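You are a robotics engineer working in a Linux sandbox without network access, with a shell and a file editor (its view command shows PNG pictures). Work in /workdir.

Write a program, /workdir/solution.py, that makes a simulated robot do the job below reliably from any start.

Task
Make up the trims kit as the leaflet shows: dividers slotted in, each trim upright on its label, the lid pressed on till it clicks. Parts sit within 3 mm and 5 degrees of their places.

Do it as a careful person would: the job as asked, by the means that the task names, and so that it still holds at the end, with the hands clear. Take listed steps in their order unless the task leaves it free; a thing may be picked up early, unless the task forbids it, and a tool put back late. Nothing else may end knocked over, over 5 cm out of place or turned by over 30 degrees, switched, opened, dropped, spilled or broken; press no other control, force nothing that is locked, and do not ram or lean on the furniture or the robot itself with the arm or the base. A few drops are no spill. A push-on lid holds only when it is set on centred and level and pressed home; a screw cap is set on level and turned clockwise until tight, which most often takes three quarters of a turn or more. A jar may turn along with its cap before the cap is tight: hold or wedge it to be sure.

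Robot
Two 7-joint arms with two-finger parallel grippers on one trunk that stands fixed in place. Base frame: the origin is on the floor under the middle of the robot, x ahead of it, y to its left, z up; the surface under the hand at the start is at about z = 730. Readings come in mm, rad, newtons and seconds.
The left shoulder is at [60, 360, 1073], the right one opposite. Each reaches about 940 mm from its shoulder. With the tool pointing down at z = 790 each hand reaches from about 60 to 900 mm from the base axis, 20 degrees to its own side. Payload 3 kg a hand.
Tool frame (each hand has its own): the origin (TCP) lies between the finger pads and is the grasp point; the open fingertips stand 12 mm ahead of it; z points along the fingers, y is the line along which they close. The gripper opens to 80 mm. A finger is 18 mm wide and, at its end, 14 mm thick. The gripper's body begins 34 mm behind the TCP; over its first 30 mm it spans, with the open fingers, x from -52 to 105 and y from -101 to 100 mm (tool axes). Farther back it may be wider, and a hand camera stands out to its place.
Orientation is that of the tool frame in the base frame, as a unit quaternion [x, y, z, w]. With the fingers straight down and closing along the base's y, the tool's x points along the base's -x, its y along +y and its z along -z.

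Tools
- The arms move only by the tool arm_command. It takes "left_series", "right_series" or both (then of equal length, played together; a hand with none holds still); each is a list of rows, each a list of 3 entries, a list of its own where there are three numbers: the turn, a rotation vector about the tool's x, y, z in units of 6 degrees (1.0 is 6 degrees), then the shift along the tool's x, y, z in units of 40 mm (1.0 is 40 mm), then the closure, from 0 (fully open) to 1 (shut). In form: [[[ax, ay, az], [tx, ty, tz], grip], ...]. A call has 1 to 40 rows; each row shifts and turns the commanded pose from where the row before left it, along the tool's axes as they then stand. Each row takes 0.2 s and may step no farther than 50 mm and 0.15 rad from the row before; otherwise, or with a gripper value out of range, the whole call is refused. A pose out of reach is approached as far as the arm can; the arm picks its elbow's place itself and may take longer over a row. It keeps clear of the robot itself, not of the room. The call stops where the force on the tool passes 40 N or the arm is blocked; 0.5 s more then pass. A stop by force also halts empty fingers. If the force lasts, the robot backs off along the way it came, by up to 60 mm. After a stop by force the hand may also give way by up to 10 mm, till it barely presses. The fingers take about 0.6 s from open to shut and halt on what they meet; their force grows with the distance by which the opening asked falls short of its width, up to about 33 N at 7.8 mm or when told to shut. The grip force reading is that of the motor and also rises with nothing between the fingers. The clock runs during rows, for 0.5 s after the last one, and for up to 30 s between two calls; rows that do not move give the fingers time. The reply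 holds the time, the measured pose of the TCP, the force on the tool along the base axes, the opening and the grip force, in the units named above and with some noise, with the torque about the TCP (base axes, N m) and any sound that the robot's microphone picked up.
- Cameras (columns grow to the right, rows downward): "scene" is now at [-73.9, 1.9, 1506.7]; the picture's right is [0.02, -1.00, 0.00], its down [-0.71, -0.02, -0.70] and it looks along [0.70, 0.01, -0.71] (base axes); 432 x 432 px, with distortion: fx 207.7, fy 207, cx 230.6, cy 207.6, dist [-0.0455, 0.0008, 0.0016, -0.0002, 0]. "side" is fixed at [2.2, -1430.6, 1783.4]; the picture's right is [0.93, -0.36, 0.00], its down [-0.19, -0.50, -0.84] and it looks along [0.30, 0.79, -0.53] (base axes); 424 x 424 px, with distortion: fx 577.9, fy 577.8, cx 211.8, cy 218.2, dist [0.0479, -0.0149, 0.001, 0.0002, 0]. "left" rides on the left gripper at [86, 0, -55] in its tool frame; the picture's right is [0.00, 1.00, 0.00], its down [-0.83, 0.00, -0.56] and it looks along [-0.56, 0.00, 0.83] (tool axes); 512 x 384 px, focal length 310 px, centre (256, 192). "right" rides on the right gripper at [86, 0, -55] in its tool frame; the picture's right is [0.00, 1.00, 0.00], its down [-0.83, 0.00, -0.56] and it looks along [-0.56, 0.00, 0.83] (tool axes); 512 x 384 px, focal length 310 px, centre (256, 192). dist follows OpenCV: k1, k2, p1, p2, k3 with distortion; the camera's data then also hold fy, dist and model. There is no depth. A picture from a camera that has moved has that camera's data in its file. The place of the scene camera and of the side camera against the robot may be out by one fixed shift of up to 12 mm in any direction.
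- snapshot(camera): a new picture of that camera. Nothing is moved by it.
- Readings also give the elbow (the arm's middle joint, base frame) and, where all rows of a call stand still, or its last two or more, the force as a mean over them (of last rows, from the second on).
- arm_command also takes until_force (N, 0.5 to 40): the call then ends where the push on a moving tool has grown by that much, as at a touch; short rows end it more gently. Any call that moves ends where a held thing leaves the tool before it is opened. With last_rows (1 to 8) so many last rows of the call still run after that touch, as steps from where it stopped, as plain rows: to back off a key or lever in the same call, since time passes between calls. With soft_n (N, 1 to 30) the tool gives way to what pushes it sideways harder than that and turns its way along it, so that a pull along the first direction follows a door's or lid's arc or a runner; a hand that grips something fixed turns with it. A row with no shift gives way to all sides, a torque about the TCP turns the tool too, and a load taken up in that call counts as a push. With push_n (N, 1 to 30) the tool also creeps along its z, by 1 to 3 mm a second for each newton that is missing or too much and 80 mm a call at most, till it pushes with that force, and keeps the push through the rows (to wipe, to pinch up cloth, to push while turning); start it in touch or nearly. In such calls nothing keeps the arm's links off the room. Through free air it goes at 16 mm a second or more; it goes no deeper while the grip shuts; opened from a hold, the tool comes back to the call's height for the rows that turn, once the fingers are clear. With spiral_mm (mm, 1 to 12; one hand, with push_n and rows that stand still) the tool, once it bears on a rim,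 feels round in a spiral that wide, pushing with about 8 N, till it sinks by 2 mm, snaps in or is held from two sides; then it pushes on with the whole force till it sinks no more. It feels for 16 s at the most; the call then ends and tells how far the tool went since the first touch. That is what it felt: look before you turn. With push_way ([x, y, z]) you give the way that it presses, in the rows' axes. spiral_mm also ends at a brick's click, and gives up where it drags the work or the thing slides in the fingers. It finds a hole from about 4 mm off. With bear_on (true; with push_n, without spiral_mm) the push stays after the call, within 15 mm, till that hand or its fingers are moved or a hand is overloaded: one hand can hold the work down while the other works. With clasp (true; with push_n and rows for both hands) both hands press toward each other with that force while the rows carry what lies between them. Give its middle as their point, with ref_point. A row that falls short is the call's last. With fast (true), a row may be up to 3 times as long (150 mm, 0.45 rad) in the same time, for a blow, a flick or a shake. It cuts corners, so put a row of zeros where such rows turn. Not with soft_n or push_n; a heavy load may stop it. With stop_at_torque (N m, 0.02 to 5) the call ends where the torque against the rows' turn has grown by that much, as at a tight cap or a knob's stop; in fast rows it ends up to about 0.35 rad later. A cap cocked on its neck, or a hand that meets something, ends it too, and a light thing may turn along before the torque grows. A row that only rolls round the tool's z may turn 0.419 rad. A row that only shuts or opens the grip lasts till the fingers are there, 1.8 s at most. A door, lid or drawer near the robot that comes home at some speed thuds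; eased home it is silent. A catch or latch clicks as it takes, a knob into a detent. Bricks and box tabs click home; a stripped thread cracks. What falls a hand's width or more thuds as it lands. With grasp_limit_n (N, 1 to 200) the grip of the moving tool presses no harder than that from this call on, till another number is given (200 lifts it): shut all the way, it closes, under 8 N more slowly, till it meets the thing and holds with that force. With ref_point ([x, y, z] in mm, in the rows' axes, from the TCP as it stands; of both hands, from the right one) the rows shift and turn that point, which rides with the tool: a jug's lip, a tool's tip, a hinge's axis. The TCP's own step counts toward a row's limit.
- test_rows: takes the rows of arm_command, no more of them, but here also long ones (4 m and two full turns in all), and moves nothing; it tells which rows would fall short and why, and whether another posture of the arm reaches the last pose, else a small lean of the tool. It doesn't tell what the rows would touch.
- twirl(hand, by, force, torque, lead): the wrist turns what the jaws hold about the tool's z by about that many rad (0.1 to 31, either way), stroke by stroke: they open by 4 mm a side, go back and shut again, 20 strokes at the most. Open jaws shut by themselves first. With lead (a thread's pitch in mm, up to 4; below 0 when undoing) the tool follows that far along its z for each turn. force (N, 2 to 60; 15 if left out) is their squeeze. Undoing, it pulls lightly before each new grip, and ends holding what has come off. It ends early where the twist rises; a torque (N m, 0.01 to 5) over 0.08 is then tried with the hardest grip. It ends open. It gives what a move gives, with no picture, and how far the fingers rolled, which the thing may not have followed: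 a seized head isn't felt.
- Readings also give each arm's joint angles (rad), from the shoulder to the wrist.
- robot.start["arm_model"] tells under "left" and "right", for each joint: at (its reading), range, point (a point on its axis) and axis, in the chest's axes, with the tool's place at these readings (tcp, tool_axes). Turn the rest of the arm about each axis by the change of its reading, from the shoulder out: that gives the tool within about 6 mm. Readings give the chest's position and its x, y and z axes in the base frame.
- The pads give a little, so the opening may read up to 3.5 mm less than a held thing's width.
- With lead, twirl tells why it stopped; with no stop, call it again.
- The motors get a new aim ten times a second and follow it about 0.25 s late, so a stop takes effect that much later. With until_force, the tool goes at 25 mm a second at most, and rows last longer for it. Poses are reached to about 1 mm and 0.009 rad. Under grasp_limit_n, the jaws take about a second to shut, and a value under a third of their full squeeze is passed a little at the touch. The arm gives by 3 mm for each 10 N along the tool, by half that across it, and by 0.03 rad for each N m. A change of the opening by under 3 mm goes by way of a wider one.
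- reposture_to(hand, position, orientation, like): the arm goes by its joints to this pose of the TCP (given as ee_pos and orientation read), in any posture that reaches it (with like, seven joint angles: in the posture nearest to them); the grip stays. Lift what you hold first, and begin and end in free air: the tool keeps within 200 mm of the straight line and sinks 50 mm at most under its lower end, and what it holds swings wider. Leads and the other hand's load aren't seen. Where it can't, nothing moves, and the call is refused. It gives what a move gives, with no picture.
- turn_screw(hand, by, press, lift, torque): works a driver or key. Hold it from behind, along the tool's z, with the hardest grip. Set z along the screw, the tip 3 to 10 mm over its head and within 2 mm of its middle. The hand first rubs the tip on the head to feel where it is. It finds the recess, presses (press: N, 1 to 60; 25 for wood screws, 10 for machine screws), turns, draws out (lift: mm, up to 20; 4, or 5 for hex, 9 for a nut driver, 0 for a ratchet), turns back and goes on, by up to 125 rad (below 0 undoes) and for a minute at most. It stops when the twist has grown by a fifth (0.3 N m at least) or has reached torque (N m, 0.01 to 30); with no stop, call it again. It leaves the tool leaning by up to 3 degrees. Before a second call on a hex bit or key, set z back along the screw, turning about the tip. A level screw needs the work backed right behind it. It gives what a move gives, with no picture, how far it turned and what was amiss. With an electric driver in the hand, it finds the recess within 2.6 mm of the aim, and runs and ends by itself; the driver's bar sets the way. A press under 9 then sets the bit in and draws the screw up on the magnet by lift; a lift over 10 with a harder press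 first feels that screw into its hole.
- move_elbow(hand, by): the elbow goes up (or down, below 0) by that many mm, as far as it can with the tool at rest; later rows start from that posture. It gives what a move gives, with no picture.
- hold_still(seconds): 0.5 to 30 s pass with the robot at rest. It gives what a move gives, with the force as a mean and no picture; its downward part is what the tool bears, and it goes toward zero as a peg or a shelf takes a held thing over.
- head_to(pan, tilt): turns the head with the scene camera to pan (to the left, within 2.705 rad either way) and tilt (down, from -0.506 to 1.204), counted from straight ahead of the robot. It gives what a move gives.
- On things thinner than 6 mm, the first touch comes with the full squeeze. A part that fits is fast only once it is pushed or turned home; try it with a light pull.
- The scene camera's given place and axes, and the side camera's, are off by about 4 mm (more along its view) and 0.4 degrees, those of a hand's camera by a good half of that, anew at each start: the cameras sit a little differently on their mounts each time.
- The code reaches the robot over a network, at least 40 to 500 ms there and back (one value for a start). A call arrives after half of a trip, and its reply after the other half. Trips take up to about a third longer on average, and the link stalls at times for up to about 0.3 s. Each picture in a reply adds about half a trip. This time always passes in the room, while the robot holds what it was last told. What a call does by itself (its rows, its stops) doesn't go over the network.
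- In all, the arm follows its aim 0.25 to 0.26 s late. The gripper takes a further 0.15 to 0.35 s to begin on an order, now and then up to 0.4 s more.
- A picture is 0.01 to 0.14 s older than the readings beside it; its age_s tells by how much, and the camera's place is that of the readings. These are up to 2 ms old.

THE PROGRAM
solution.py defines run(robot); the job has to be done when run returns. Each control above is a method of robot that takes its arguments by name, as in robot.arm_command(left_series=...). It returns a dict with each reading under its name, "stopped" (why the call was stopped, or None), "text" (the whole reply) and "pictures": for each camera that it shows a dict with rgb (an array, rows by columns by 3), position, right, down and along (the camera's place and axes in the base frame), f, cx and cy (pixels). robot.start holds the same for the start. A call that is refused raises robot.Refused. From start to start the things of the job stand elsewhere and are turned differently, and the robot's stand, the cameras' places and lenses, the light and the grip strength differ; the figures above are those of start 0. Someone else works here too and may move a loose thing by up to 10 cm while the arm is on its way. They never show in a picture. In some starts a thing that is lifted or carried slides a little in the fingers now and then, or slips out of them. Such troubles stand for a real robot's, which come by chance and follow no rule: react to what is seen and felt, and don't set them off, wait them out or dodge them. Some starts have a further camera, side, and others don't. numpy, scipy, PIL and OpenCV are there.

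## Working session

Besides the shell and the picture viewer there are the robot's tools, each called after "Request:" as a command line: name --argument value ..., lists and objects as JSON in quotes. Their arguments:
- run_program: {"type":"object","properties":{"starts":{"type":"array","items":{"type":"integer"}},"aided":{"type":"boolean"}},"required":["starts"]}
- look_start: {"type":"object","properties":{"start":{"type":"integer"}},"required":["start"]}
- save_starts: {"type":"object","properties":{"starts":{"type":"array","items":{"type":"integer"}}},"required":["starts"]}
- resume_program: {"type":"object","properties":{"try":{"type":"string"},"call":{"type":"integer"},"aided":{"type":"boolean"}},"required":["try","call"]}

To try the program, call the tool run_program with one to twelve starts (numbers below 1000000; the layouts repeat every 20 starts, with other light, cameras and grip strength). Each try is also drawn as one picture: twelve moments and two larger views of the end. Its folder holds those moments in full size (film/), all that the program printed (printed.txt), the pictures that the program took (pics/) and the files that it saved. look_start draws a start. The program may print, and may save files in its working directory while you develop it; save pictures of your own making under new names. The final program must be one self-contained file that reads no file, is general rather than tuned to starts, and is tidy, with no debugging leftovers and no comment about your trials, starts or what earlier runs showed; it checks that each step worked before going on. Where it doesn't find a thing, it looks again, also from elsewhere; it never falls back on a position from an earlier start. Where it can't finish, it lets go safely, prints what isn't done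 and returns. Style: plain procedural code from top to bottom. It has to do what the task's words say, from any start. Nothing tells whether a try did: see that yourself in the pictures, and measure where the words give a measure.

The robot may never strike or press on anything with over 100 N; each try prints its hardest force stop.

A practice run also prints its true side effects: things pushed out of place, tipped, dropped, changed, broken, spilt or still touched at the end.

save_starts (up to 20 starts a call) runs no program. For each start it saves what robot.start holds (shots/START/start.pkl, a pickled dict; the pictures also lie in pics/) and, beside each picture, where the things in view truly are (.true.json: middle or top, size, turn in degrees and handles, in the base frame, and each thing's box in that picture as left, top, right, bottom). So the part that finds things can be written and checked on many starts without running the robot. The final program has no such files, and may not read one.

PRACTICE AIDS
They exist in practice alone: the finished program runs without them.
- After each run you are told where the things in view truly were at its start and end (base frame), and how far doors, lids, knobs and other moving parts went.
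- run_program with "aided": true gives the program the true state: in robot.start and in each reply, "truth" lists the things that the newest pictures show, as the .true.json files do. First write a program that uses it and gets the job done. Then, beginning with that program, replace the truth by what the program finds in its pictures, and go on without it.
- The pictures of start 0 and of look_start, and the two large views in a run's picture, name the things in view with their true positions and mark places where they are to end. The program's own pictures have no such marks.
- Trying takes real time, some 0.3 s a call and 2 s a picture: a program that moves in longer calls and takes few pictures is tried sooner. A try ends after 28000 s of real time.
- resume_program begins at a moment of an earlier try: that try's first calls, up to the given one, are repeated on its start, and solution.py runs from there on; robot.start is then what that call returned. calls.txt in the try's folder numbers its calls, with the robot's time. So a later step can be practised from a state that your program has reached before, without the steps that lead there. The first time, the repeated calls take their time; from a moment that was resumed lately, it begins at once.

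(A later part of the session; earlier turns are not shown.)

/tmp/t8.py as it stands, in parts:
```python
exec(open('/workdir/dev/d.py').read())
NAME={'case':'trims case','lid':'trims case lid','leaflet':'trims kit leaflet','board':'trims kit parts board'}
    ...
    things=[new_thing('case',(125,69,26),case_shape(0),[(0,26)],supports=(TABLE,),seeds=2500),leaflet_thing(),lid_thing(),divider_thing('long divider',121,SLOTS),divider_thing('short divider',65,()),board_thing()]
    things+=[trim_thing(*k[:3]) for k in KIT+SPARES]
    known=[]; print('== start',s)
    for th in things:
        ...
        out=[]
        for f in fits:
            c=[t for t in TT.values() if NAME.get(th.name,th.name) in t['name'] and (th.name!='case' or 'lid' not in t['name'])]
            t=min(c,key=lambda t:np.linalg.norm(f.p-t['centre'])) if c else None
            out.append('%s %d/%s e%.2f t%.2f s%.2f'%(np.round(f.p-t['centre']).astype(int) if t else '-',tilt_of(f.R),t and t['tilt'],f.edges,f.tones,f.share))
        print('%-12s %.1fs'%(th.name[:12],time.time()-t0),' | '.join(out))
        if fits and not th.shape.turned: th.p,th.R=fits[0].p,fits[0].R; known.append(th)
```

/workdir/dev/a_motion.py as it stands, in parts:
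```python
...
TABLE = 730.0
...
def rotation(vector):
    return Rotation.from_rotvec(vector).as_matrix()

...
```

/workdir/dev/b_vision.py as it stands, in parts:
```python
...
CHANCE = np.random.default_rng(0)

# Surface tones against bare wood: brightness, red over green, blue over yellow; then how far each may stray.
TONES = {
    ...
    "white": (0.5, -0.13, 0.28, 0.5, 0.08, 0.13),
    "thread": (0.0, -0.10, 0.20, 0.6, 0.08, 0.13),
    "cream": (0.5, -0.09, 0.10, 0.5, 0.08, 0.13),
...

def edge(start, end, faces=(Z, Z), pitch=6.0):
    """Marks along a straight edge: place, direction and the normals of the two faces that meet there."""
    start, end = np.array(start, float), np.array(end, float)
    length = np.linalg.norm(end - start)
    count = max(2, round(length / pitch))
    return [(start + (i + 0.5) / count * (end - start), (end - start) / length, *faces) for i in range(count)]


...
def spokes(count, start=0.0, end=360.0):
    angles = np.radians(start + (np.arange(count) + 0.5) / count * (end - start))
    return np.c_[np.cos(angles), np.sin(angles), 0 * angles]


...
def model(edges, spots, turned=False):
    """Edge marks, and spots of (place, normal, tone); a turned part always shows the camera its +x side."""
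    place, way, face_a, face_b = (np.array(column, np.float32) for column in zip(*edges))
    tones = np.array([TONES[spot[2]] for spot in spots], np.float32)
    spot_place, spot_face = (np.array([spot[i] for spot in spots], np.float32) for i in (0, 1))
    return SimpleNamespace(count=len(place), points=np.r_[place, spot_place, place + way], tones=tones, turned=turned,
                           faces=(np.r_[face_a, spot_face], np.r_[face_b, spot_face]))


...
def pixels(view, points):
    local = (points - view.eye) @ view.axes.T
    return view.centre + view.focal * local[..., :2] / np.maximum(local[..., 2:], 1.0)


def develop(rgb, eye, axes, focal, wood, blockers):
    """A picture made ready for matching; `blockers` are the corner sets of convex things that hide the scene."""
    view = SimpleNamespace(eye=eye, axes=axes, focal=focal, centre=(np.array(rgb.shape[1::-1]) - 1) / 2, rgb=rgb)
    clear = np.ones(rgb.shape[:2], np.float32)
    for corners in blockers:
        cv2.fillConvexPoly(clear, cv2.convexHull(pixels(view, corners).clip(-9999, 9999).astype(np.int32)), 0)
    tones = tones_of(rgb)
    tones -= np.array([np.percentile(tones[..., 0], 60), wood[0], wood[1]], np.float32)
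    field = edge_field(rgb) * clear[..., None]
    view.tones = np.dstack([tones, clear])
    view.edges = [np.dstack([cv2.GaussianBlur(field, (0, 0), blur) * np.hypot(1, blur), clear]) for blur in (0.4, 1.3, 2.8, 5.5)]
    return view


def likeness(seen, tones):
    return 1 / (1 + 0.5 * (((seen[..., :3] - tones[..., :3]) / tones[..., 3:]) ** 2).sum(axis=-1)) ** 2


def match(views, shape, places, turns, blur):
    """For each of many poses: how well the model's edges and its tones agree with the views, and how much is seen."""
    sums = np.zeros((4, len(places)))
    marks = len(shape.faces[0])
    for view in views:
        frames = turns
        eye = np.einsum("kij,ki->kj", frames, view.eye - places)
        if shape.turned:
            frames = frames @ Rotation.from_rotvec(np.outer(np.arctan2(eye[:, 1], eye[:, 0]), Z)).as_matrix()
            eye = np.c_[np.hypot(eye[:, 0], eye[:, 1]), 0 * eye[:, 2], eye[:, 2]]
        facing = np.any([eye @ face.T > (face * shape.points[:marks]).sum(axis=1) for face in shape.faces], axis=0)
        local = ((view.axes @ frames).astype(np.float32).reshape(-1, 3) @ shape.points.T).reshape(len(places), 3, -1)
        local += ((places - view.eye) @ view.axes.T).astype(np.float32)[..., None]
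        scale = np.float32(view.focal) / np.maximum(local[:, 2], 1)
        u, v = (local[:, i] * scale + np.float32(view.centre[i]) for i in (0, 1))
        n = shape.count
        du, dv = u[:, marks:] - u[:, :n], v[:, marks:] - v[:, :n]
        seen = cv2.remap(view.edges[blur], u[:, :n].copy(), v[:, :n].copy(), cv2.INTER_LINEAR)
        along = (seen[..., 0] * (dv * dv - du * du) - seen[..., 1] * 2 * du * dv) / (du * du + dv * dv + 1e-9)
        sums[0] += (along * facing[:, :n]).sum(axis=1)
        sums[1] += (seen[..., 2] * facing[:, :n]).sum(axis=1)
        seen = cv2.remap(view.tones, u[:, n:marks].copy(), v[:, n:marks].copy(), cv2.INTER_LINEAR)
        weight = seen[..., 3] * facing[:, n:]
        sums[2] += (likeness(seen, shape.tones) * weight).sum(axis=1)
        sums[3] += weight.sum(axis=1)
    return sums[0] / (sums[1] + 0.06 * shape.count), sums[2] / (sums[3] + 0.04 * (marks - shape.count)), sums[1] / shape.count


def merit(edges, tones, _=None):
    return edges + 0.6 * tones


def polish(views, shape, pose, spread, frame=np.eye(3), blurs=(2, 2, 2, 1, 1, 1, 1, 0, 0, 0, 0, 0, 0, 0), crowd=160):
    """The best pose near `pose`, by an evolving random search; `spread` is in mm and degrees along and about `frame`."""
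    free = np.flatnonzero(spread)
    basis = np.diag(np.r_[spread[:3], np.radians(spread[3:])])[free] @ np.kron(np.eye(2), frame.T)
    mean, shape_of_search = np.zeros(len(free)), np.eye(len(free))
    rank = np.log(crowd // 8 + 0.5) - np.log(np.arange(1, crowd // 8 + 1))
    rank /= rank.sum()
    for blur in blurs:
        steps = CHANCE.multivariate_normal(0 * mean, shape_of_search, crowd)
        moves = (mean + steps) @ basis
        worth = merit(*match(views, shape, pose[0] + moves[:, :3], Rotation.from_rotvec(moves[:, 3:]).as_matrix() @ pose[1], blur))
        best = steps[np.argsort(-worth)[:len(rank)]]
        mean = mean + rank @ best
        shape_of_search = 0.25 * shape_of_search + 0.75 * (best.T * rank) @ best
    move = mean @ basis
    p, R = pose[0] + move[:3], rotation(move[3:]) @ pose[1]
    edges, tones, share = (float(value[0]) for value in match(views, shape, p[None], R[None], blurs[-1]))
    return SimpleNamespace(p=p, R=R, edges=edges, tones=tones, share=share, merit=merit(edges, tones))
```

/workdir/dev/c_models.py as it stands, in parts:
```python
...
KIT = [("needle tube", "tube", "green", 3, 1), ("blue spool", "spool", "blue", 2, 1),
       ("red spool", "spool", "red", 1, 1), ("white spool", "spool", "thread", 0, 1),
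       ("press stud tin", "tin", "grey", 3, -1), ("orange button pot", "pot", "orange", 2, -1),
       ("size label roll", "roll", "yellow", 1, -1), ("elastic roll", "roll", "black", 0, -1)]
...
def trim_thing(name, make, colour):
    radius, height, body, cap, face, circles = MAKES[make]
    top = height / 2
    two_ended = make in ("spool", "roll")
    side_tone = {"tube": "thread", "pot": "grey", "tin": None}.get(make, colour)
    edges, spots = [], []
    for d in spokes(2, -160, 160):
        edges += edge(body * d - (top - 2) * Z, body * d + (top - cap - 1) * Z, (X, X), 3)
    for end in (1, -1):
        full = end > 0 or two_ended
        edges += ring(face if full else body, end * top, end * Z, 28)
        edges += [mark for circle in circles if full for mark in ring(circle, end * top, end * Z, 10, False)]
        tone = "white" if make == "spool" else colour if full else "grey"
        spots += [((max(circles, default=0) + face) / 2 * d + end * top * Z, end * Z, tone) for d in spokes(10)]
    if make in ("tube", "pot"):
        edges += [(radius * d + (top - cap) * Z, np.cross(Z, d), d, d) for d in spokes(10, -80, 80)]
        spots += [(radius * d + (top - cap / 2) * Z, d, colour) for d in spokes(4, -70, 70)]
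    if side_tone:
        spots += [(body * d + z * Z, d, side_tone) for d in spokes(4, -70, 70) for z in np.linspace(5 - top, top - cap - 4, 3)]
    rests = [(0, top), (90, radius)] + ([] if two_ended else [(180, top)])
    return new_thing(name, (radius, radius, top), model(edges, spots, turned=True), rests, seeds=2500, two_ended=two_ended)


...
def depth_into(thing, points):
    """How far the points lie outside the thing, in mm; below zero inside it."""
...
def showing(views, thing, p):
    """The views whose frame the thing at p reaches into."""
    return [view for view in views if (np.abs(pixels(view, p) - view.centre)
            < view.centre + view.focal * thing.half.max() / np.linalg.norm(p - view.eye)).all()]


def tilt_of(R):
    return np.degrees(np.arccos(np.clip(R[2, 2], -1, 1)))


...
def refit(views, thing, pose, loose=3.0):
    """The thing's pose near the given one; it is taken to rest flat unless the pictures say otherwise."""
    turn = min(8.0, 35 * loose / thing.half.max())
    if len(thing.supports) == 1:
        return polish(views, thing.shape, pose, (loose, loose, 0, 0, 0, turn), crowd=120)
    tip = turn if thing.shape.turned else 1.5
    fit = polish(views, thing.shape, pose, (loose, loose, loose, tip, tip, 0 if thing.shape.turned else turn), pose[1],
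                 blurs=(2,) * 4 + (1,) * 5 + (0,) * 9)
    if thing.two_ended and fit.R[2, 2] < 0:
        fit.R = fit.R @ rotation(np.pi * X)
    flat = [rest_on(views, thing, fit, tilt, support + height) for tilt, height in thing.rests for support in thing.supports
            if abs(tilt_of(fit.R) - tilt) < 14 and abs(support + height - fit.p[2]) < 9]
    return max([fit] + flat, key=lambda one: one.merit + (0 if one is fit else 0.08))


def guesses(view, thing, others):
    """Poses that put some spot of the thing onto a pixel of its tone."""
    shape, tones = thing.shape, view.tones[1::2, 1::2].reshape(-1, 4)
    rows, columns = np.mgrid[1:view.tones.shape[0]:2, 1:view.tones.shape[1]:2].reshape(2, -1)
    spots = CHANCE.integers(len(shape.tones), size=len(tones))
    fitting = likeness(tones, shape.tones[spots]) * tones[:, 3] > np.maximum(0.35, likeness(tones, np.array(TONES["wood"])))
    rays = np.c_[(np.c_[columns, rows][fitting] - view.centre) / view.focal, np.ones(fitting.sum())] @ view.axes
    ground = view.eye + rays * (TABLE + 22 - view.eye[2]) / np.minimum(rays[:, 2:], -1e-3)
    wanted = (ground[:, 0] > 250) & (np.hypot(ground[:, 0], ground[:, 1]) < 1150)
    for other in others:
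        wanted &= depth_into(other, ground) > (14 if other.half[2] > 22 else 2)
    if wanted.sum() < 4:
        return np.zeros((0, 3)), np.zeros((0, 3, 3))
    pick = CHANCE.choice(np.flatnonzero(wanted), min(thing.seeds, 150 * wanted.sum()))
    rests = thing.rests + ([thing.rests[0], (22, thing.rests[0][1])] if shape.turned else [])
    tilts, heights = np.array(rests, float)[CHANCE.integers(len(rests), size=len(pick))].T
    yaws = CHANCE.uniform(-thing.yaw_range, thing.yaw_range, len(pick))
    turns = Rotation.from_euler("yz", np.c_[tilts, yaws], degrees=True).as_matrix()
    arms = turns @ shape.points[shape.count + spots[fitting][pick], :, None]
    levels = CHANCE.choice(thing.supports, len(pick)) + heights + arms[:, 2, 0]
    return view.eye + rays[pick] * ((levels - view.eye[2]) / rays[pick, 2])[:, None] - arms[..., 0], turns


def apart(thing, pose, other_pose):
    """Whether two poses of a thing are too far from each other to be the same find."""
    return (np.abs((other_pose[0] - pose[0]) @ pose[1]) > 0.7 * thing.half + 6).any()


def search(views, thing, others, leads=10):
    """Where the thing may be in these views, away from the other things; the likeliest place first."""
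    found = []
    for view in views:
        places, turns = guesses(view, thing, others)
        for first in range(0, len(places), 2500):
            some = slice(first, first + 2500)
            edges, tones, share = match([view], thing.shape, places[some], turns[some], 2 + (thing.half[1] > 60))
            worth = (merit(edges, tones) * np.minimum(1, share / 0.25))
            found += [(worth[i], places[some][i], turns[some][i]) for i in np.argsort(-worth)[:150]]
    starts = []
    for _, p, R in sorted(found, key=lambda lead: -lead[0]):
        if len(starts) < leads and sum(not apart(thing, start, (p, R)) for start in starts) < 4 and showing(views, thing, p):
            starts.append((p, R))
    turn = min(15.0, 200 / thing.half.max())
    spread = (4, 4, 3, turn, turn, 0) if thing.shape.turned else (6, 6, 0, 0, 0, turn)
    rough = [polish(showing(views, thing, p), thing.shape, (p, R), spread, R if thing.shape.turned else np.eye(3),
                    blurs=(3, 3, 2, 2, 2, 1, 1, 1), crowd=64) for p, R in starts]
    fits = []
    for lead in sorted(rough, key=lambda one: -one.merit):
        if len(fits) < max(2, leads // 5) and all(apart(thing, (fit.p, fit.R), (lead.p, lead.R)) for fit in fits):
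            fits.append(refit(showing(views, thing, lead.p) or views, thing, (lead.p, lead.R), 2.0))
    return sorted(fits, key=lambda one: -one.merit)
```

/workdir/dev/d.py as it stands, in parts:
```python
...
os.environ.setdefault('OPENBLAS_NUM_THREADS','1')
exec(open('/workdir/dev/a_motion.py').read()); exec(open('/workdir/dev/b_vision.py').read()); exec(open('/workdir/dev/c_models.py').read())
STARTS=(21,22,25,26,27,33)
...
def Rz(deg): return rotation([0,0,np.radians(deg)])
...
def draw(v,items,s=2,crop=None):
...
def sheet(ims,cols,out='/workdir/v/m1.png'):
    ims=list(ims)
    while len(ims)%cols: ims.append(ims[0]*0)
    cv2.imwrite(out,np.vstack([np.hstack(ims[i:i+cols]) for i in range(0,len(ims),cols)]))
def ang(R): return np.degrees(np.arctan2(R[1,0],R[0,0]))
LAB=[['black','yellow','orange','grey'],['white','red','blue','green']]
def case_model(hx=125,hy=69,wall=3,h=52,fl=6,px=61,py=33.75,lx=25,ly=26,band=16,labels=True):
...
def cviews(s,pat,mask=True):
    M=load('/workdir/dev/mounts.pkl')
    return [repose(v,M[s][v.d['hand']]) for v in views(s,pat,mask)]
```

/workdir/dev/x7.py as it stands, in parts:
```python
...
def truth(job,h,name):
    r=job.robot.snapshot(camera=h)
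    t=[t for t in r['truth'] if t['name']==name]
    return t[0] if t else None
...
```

```bash
cd /workdir && python3 - <<'EOF'
s=open('dev/b_vision.py').read()
a=s.index('# Surface tones'); b=s.index('def edge(')
s=s[:a]+'''# Tones in log units: brightness against the picture, how far that may stray, red over green, blue over yellow.
TONES = {
    "wood": (0.0, 0.8, 0.14, -0.31), "board": (0.1, 0.8, 0.17, -0.43), "cream": (0.5, 0.5, 0.05, -0.2),
    "white": (0.5, 0.5, 0.01, -0.04), "grey": (0.1, 0.7, 0.005, -0.01), "case": (-0.1, 0.8, -0.05, 0.1),
    "pale": (-0.1, 0.5, 0.05, -0.12), "black": (-1.0, 0.5, 0.01, -0.02), "green": (-0.3, 0.7, -0.75, -0.18),
    "blue": (-0.6, 0.7, -0.13, 0.68), "red": (-0.6, 0.7, 1.12, -0.5), "pink": (-0.3, 0.7, 0.62, -0.13),
    "purple": (-0.2, 0.7, 0.34, 0.42), "orange": (-0.1, 0.7, 0.66, -0.9), "yellow": (-0.1, 0.8, 0.2, -1.17),
}


'''+s[b:]
s=s.replace('''def likeness(seen, tones):
    return 1 / (1 + 0.5 * (((seen[..., :3] - tones[..., :3]) / tones[..., 3:]) ** 2).sum(axis=-1)) ** 2
''','''def likeness(seen, tones):
    """From 0 to 1; a tone may vary more in how full it is than in its hue."""
    light, stray, a, b = np.moveaxis(np.asarray(tones, np.float32), -1, 0)
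    full = np.hypot(a, b)
    paler = ((seen[..., 1] * a + seen[..., 2] * b) / full - full) / (0.09 + 0.25 * full)
    hue = (seen[..., 2] * a - seen[..., 1] * b) / (full * (0.06 + 0.12 * full))
    return 1 / (1 + 0.5 * (((seen[..., 0] - light) / stray) ** 2 + paler ** 2 + hue ** 2)) ** 2
''')
s=s.replace("np.array([np.percentile(tones[..., 0], 60), wood[0], wood[1]], np.float32)","np.float32([np.percentile(tones[..., 0], 60), *(wood - TONES[\"wood\"][2:])])")
s=s.replace('''        facing = np.any([eye @ face.T > (face * shape.points[:marks]).sum(axis=1) for face in shape.faces], axis=0)
''','''        facing = np.maximum(*(eye @ face.T - (face * shape.points[:marks]).sum(axis=1) for face in shape.faces))
        facing = (facing / np.linalg.norm(eye, axis=1)[:, None] * shape.keenness).clip(0, 1)
''')
s=s.replace('''turned=turned,
                           faces=''','''turned=turned,
                           keenness=np.r_[np.full(len(place), 20), np.full(len(spots), 2.5)],
                           faces=''')
s=s.replace("share=share, merit=merit(edges, tones))","share=share, merit=merit(edges, tones), quality=edges * tones)")
open('dev/b_vision.py','w').write(s)
s=open('dev/c_models.py').read()
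s=s.replace('"thread"','"pale"').replace('"pot": "grey", "tin": None','"pot": "pale", "tin": None')
s=s.replace('''        tone = "white" if make == "spool" else colour if full else "grey"
        spots += [((max(circles, default=0) + face) / 2 * d + end * top * Z, end * Z, tone) for d in spokes(10)]
''','''        tone = "white" if make == "spool" else colour if full else "grey"
        spots += [((max(circles, default=0) + face) / 2 * d + end * top * Z, end * Z, tone)
                  for d in spokes(10 if tone == colour else 3)]
''')
s=s.replace('''colour) for d in spokes(4, -70, 70)]''','''colour) for d in spokes(6, -60, 60)]''')
s=s.replace('''for d in spokes(4, -70, 70) for z in np.linspace(5 - top, top - cap - 4, 3)]''','''for d in spokes(3, -50, 50)
                  for z in np.linspace(7 - top, top - cap - 7, 4 if side_tone == colour else 2)]''')
s=s.replace('likeness(tones, np.array(TONES["wood"]))','likeness(tones, TONES["wood"])')
s=s.replace('''def search(views''','''def wood_share(views, p, radius):
    """How much of a circle round p looks like bare wood, in the view that shows most of it so."""
    circle = np.r_[p[:2], TABLE + 4] + radius * spokes(24)
    shares = [0.0]
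    for view in views:
        u, v = pixels(view, circle).astype(np.float32).T[:, None]
        seen = cv2.remap(view.tones, u.copy(), v.copy(), cv2.INTER_LINEAR)[0]
        shares.append(((likeness(seen, TONES["wood"]) > 0.3) * seen[:, 3]).sum() / max(seen[:, 3].sum(), 12))
    return max(shares)


def plausible(views, thing, p, others):
    """Whether the thing can be at p: on the table, and not within another thing."""
    return (TABLE < p[2] < TABLE + max(height for _, height in thing.rests) + 22
            and all(depth_into(other, p) > 6 for other in others)
            and (not thing.shape.turned or wood_share(views, p, 45) > 0.25))


def search(views''')
s=s.replace('''        if len(starts) < leads and sum(not apart(thing, start, (p, R)) for start in starts) < 4 and showing(views, thing, p):
''','''        if (len(starts) < leads and sum(not apart(thing, start, (p, R)) for start in starts) < 4
                and plausible(views, thing, p, others)):
''')
s=s.replace("worth = (merit(edges, tones) * np.minimum(1, share / 0.25))","worth = (edges + 0.1) * tones * np.minimum(1, share / 0.25)")
s=s.replace("sorted(rough, key=lambda one: -one.merit)","sorted(rough, key=lambda one: -one.quality)")
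s=s.replace("    return sorted(fits, key=lambda one: -one.merit)","    return sorted((fit for fit in fits if plausible(views, thing, fit.p, others)), key=lambda one: -one.quality)")
s=s.replace("min(thing.seeds, 150 * wanted.sum())","min(thing.seeds, thing.seeds * wanted.sum() // 150)")
s=s.replace("polish(showing(views, thing, p), thing.shape","polish(showing(views, thing, p), thing.shape")
open('dev/c_models.py','w').write(s)
s=open('dev/d.py').read()
s=s.replace("LAB=[['black','yellow','orange','grey'],['white','red','blue','green']]","LAB=[['black','yellow','orange','grey'],['white','red','blue','green']]")
open('dev/d.py','w').write(s)
s=open('/tmp/t8.py').read()
s=s.replace("print('%-12s","if th.shape.turned or '-v' in os.environ.get('V',''): print('%-12s").replace("for f in fits:","for f in fits[:2 if th.shape.turned else 4]:").replace("t%.2f s%.2f'","t%.2f'").replace(",f.share))","))")
open('/tmp/t8.py','w').write(s)
EOF
V=-v python3 /tmp/t8.py 21 > /tmp/o1 & python3 /tmp/t8.py 22 > /tmp/o2; wait;  python3 /tmp/t8.py 25 27 >> /tmp/o1 & python3 /tmp/t8.py 26 33 >> /tmp/o2; wait; cat /tmp/o1 /tmp/o2
```

```text
== start 21
case         4.3s [0 0 0] 0/0 e0.76 t0.57 | [124  57   0] 0/0 e0.15 t0.22
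leaflet      1.9s - 28/None e1.12 t0.88 | - 27/None e0.79 t0.68
lid          7.1s [0 1 0] 0/0 e0.64 t0.80
long divider 5.7s [0 0 0] 0/0 e0.64 t0.80 | [  1 122   0] 0/0 e0.32 t0.48
short divide 4.0s [0 0 0] 0/0 e0.65 t0.83 | [0 1 0] 0/0 e0.52 t0.87 | [1 2 0] 0/0 e0.57 t0.79 | [ 0 65  0] 0/0 e0.35 t0.58
board        3.9s [0 1 0] 0/0 e0.89 t0.89 | [ 0  0 -6] 0/0 e0.93 t0.70 | [-148    0   -6] 0/0 e0.53 t0.74 | [178   9   0] 0/0 e0.38 t0.79
needle tube  1.0s [0 0 0] 0/0 e0.81 t0.55 | [-339   31    0] 180/0 e0.35 t0.48
blue spool   1.4s [0 1 2] 1/0 e0.79 t0.58 | [154  -4  10] 1/0 e0.67 t0.16
red spool    1.2s [-291   66   15] 1/90 e0.68 t0.30 | [-445   71    7] 2/90 e0.79 t0.20
white spool  1.2s [0 0 0] 0/0 e0.92 t0.78 | [212 206   8] 8/0 e0.54 t0.44
press stud t 1.0s [2 0 0] 0/0 e0.64 t0.69 | [149 304 -12] 156/0 e0.48 t0.57
orange butto 1.2s [0 3 4] 4/0 e0.66 t0.69 | [-210 -205   -8] 180/0 e0.49 t0.37
size label r 1.2s [0 1 0] 0/0 e0.87 t0.75 | [-1  2  2] 89/0 e0.40 t0.61
elastic roll 1.9s [0 2 3] 1/0 e0.90 t0.50 | [-45 -83  10] 89/0 e0.26 t0.10
pink spool   1.2s [0 1 2] 1/0 e0.68 t0.67 | [-132 -295   -8] 0/0 e0.92 t0.24
purple butto 1.2s [-1  1  3] 1/0 e0.74 t0.65 | [-201 -365   -8] 180/0 e0.49 t0.35
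== start 25
needle tube  1.1s [ 0 -1  0] 0/0 e0.75 t0.47 | [242  63   1] 89/0 e0.43 t0.39
blue spool   1.2s [ 0  1 -1] 3/0 e0.90 t0.71 | [-125   54    3] 0/0 e0.88 t0.19
red spool    1.1s [0 0 0] 0/0 e0.67 t0.64 | [184 112  11] 1/0 e0.88 t0.30
white spool  1.3s [ 1 -1  0] 0/0 e0.98 t0.64 | [-120  371    8] 0/0 e0.38 t0.51
press stud t 1.4s [-2  1  2] 179/0 e0.87 t0.63 | [   3 -172   15] 7/0 e0.49 t0.54
orange butto 1.3s [-2 -1  0] 17/19 e0.63 t0.51 | [ 207 -125   -2] 172/19 e0.56 t0.33
size label r 0.7s [-3  1  2] 0/0 e0.99 t0.75
elastic roll 1.0s [ 0 -1  1] 0/0 e1.06 t0.52 | [-519  118    3] 81/0 e0.68 t0.64
pink spool   1.3s [-2  1  3] 1/0 e0.88 t0.80 | [-187 -111   -8] 0/0 e0.67 t0.21
purple butto 1.3s [-3  1  3] 0/0 e0.82 t0.62 | [ 115 -376   -6] 170/0 e0.56 t0.33
== start 27
needle tube  0.9s [-68 215  -5] 169/0 e0.90 t0.50 | [-2 -2  8] 0/0 e0.54 t0.52
blue spool   1.0s [-1 -2  5] 8/0 e1.01 t0.66
red spool    0.9s [-1 -1  2] 2/0 e0.87 t0.58
white spool  1.0s 
press stud t 0.9s [-192 -136    9] 166/0 e0.92 t0.58
orange butto 1.2s [-2 -2  8] 0/0 e0.81 t0.38 | [190 132   2] 177/0 e0.60 t0.23
size label r 0.3s [0 0 0] 0/0 e0.99 t0.80
elastic roll 1.0s [ 0 -2  0] 0/0 e1.01 t0.39 | [235 351 -19] 84/0 e0.63 t0.53
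pink spool   1.2s [-2 -2  3] 0/0 e0.74 t0.60 | [-152 -138    2] 5/0 e0.65 t0.35
purple butto 1.4s [-2 -2  2] 0/0 e0.82 t0.59 | [-32 -71  -4] 174/0 e0.55 t0.21
== start 22
needle tube  1.1s [0 1 1] 89/88 e0.60 t0.32 | [264  63  16] 180/88 e0.45 t0.39
blue spool   0.9s [ 4  1 -3] 5/0 e1.01 t0.69 | [-238  -11    0] 0/0 e0.88 t0.31
red spool    1.4s [-1  0  0] 0/0 e0.69 t0.59 | [ 60 211   8] 0/0 e0.87 t0.40
white spool  1.2s [0 1 0] 0/0 e0.91 t0.74 | [-53  93  -8] 19/0 e0.52 t0.55
press stud t 0.9s [ 0  0 -2] 179/0 e0.75 t0.77 | [317 212  14] 10/0 e0.58 t0.61
orange butto 1.2s [3 0 6] 19/0 e0.67 t0.68 | [ 64 -92   0] 180/0 e0.47 t0.36
size label r 1.5s [0 0 0] 0/0 e0.84 t0.80 | [-20   8  -6] 55/0 e0.14 t0.45
elastic roll 1.2s [1 1 0] 0/0 e0.97 t0.39 | [286 407   2] 89/0 e0.31 t0.29
pink spool   1.1s [0 1 0] 0/0 e0.88 t0.84 | [196 -64   0] 0/0 e0.91 t0.24
purple butto 1.4s [0 1 0] 0/0 e0.75 t0.65 | [ 121 -129    0] 180/0 e0.47 t0.33
== start 26
needle tube  0.8s [ 0 -5  4] 16/0 e0.54 t0.59
blue spool   0.8s [-4  1  8] 0/0 e0.99 t0.49 | [ 25 104   0] 0/0 e0.82 t0.15
red spool    1.0s [-181 -299    3] 8/0 e1.14 t0.80 | [-3  0  0] 0/0 e0.74 t0.63
white spool  0.9s [ -32 -102    8] 0/0 e0.99 t0.77 | [-3  1  0] 0/0 e0.82 t0.66
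press stud t 0.9s [-1 -1  0] 0/0 e0.50 t0.70
orange butto 1.0s [-2  1  1] 17/19 e0.64 t0.58
size label r 0.5s [-3  0  0] 0/0 e0.79 t0.69
elastic roll 1.3s [-3  1 -1] 19/19 e0.91 t0.27 | [134 248 -11] 85/19 e0.43 t0.33
pink spool   1.1s [-160 -134    0] 0/0 e0.99 t0.51 | [-3  1  0] 0/0 e0.70 t0.62
purple butto 1.1s [-3  0  0] 0/0 e0.71 t0.57
== start 33
needle tube  1.2s [-213 -116    8] 162/0 e0.69 t0.53 | [-1  0  0] 0/0 e0.78 t0.45
blue spool   1.0s [ 1  3 11] 15/0 e0.91 t0.46 | [279 332   1] 6/0 e1.00 t0.26
red spool    0.9s [-279 -326    2] 15/0 e1.00 t0.62 | [-1  1  1] 3/0 e1.00 t0.61
white spool  0.9s [-358   89   16] 16/90 e0.94 t0.43 | [-241   50   10] 13/90 e0.65 t0.36
press stud t 0.9s [ 32 -96  15] 168/0 e0.92 t0.65 | [ 33 -94   5] 11/0 e0.60 t0.64
orange butto 0.9s [1 2 5] 13/0 e0.83 t0.77 | [-32  98  -5] 173/0 e0.59 t0.31
size label r 0.5s [0 0 0] 0/0 e0.97 t0.75
elastic roll 1.3s [-1  1  2] 0/0 e1.04 t0.42 | [-137  203   -4] 23/0 e0.29 t0.25
pink spool   1.2s [-1  0  1] 0/0 e0.86 t0.68 | [-212 -123    3] 15/0 e0.92 t0.36
purple butto 1.3s [0 0 0] 0/0 e0.77 t0.60 | [ 30  51 -20] 84/0 e0.42 t0.22
```

```bash
cd /workdir && python3 - <<'EOF'
s=open('dev/b_vision.py').read()
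s=s.replace('''    return 1 / (1 + 0.5 * (((seen[..., 0] - light) / stray) ** 2 + paler ** 2 + hue ** 2)) ** 2
''','''    dimness = 1 + 1.5 * np.maximum(0, -light - 0.6)
    return 1 / (1 + 0.5 * (((seen[..., 0] - light) / stray) ** 2 + (paler ** 2 + hue ** 2) / dimness ** 2)) ** 2
''').replace("sums[3] + 0.04 * (marks - shape.count)","sums[3] + 0.1 * (marks - shape.count)")
open('dev/b_vision.py','w').write(s)
s=open('dev/c_models.py').read()
s=s.replace("    rests = [(0, top), (90, radius)] + ([] if two_ended else [(180, top)])\n","    rests = [(0, top), (90, radius)]\n")
open('dev/c_models.py','w').write(s)
EOF
cat > /tmp/t10.py <<'EOF'
exec(open('/workdir/dev/d.py').read())
ims=[]
for s,name in((27,'white spool'),(33,'white spool'),(21,'red spool'),(27,'press stud tin'),(33,'press stud tin'),(22,'needle tube')):
    V=cviews(s,'s?[rl]'); t=[t for v in V for n,t in v.truth.items() if name in n][0]
    th=trim_thing(*[k for k in KIT if k[0]==name][0][:3]); p=np.array(t['centre']); W=showing(V,th,p)
    f=max([refit(W,th,(p,Rz(a)@rotation(Y*np.radians(t['tilt'])))) for a in range(0,360,30 if t['tilt'] else 360)],key=lambda f:f.merit)
    print(s,name,[v.name for v in W],f.p-p,tilt_of(f.R),'e%.2f t%.2f s%.2f'%(f.edges,f.tones,f.share),wood_share(V,p,45))
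    ims+=[draw(v,[(th.shape,f.p,f.R)],3,(p,250)) for v in W[:2]]
sheet(ims,6)
EOF
python3 /tmp/t10.py
```

```text
27 white spool ['s0l', 's1r', 's2r', 's3l'] [-1.59 -2.1   3.74] 88.9435057393648 e0.62 t0.16 s1.95 0.8333333
33 white spool ['s0l', 's1l', 's1r', 's3l'] [-0.24  1.02  0.  ] 89.99999999999999 e0.83 t0.17 s1.42 1.0
21 red spool ['s2l', 's3l'] [1.2  1.19 0.  ] 89.99999999999999 e0.68 t0.43 s1.34 1.0
27 press stud tin ['s0l', 's1l', 's2l', 's3l'] [-1.96 -2.19  2.39] 1.832475548357414 e0.75 t0.58 s2.41 0.9166667
33 press stud tin ['s0l', 's1l'] [-0.46  0.33  0.  ] 0.0 e0.84 t0.56 s1.52 1.0
22 needle tube ['s0l', 's1r'] [0.61 0.41 1.  ] 89.99999999999999 e0.63 t0.33 s1.67 1.0
```

View /workdir/v/m1.png

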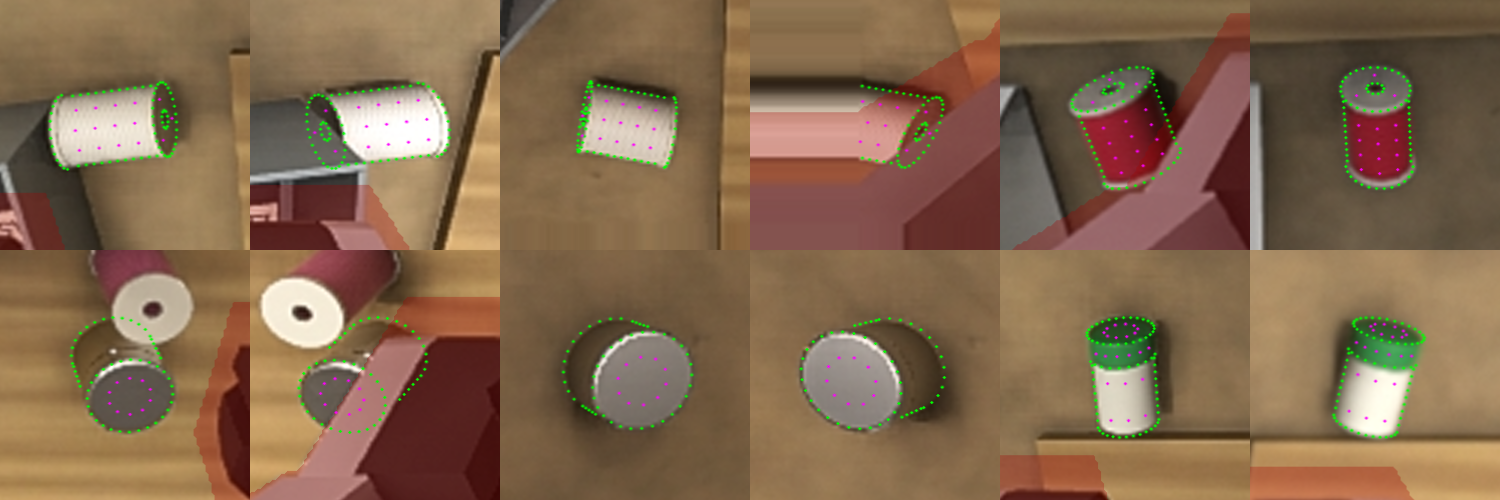

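```bash
cd /workdir && python3 - <<'EOF'
s=open('dev/b_vision.py').read()
a=s.index('# Tones in'); b=s.index('def edge(')
s=s[:a]+'''# Tones in log units: brightness against the picture, how far that may stray, red over green, blue over yellow.
TONES = {
    "wood": (0.0, 0.8, 0.14, -0.31), "board": (0.1, 0.8, 0.17, -0.43), "cream": (0.5, 0.5, 0.05, -0.2),
    "white": (0.5, 0.55, 0.015, -0.05), "grey": (0.1, 0.7, 0.005, -0.01), "case": (-0.1, 0.8, -0.05, 0.1),
    "black": (-0.75, 0.5, 0.005, -0.01), "green": (-0.2, 0.7, -0.75, -0.15), "blue": (-0.2, 0.7, -0.17, 0.78),
    "red": (-0.2, 0.7, 1.1, -0.42), "pink": (0.2, 0.7, 0.58, -0.05), "purple": (-0.1, 0.7, 0.33, 0.46),
    "orange": (0.0, 0.7, 0.64, -0.86), "yellow": (0.1, 0.8, 0.18, -1.14),
}
# An upright face is darker than a level one and takes colour from the table.
SIDE_SHADE = np.float32([-0.58, 0.045, -0.1])


'''+s[b:]
s=s.replace("1 + 1.5 * np.maximum(0, -light - 0.6)","1 + 1.5 * np.maximum(0, -light - 0.3)")
s=s.replace('''        sums[2] += (likeness(seen, shape.tones) * weight).sum(axis=1)
''','''        upright = 1 - (frames[:, 2] @ shape.faces[0][n:].T).clip(0, 1).astype(np.float32)
        sums[2] += (likeness(seen[..., :3] - upright[..., None] * SIDE_SHADE, shape.tones) * weight).sum(axis=1)
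''')
open('dev/b_vision.py','w').write(s)
s=open('dev/c_models.py').read()
s=s.replace('"pale"','"white"').replace('"white" if colour == "white" else colour','colour').replace('"pot": "white"','"pot": "grey"')
s=s.replace('''    fitting = likeness(tones, shape.tones[spots]) * tones[:, 3] >''','''    lit = tones[:, :3] - shape.turned * CHANCE.random((len(tones), 1), np.float32) * SIDE_SHADE
    fitting = likeness(lit, shape.tones[spots]) * tones[:, 3] >''')
s=s.replace("for d in spokes(10 if tone == colour else 3)]","for d in spokes(10 if full and make != \"spool\" else 3)]")
s=s.replace("4 if side_tone == colour else 2","4 if two_ended else 2")
s=s.replace("    if thing.two_ended and fit.R[2, 2] < 0:","    if fit.R[2, 2] < (0 if thing.two_ended else -0.7):")
open('dev/c_models.py','w').write(s)
s=open('/tmp/t8.py').read()
s=s.replace("if fits and not th.shape.turned","if th.shape.turned: cand+=[(f.quality,th,f) for f in fits]\n        if fits and not th.shape.turned").replace("known=[];","known=[]; cand=[];").replace("if th.shape.turned or '-v'","if '-v'")
s=s.replace("    things+=[trim","    things=things[:3]\n    things+=[trim")
s+='''    done=[]
    for q,th,f in sorted(cand,key=lambda c:-c[0]):
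        if th.p is None and all(np.linalg.norm(f.p-o.p)>22 for o in done):
            th.p,th.R=f.p,f.R; done.append(th); t=[t for t in TT.values() if th.name in t['name']][0]; e=np.linalg.norm(f.p-t['centre'])
            print('   %s %.0fmm %d/%d e%.2f t%.2f%s'%(th.name[:9],e,tilt_of(f.R),t['tilt'],f.edges,f.tones,' BAD' if e>15 else ''),end=';')
    print(len(done))
'''
open('/tmp/t8.py','w').write(s)
EOF
python3 /tmp/t8.py 21 25 27 > /tmp/o1 & python3 /tmp/t8.py 22 26 33 > /tmp/o2; wait; cat /tmp/o1 /tmp/o2
```

```text
== start 21
   size labe 1mm 0/0 e0.87 t0.82;   white spo 0mm 0/0 e0.92 t0.77;   elastic r 3mm 1/0 e0.88 t0.60;   purple bu 3mm 1/0 e0.74 t0.69;   blue spoo 3mm 1/0 e0.79 t0.64;   pink spoo 3mm 1/0 e0.68 t0.65;   orange bu 5mm 4/0 e0.66 t0.66;   press stu 2mm 0/0 e0.64 t0.67;   needle tu 1mm 0/0 e0.81 t0.53;   red spool 2mm 89/90 e0.68 t0.54;10
== start 25
   size labe 4mm 0/0 e0.99 t0.81;   blue spoo 2mm 3/0 e0.90 t0.75;   elastic r 1mm 0/0 e1.06 t0.62;   pink spoo 4mm 0/0 e0.89 t0.71;   purple bu 4mm 0/0 e0.83 t0.66;   press stu 3mm 1/0 e0.86 t0.62;   white spo 1mm 0/0 e0.98 t0.49;   red spool 1mm 0/0 e0.67 t0.68;   needle tu 1mm 0/0 e0.75 t0.53;   orange bu 2mm 17/19 e0.63 t0.53;10
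== start 27
   size labe 1mm 0/0 e0.99 t0.74;   blue spoo 6mm 8/0 e1.01 t0.68;   purple bu 4mm 0/0 e0.81 t0.68;   red spool 2mm 2/0 e0.87 t0.62;   elastic r 2mm 0/0 e1.01 t0.45;   press stu 4mm 1/0 e0.75 t0.60;   pink spoo 4mm 0/0 e0.74 t0.60;   needle tu 6mm 1/0 e0.75 t0.50;   orange bu 9mm 0/0 e0.81 t0.38;   white spo 5mm 89/90 e0.62 t0.40;10
== start 22
   blue spoo 5mm 5/0 e1.01 t0.71;   size labe 0mm 0/0 e0.84 t0.84;   elastic r 1mm 0/0 e0.97 t0.71;   pink spoo 1mm 0/0 e0.87 t0.75;   white spo 1mm 0/0 e0.91 t0.67;   purple bu 1mm 0/0 e0.75 t0.69;   press stu 0mm 0/0 e0.64 t0.74;   red spool 1mm 0/0 e0.69 t0.62;   orange bu 7mm 18/0 e0.67 t0.62;   needle tu 1mm 89/88 e0.60 t0.58;10
== start 26
   red spool 349mm 8/0 e1.14 t0.62 BAD;   size labe 3mm 0/0 e0.79 t0.73;   elastic r 3mm 19/19 e0.91 t0.54;   white spo 3mm 0/0 e0.82 t0.60;   purple bu 3mm 0/0 e0.71 t0.62;   pink spoo 3mm 0/0 e0.70 t0.62;   orange bu 3mm 17/19 e0.64 t0.56;   press stu 1mm 0/0 e0.50 t0.68;   needle tu 1mm 0/0 e0.55 t0.62;9
== start 33
   size labe 0mm 0/0 e0.97 t0.72;   elastic r 2mm 1/0 e1.04 t0.62;   red spool 2mm 6/0 e1.00 t0.64;   pink spoo 1mm 0/0 e0.85 t0.67;   orange bu 5mm 17/0 e0.84 t0.65;   purple bu 0mm 0/0 e0.77 t0.66;   needle tu 1mm 0/0 e0.78 t0.50;   white spo 1mm 89/90 e0.83 t0.42;   blue spoo 1mm 0/0 e0.97 t0.31;9
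```

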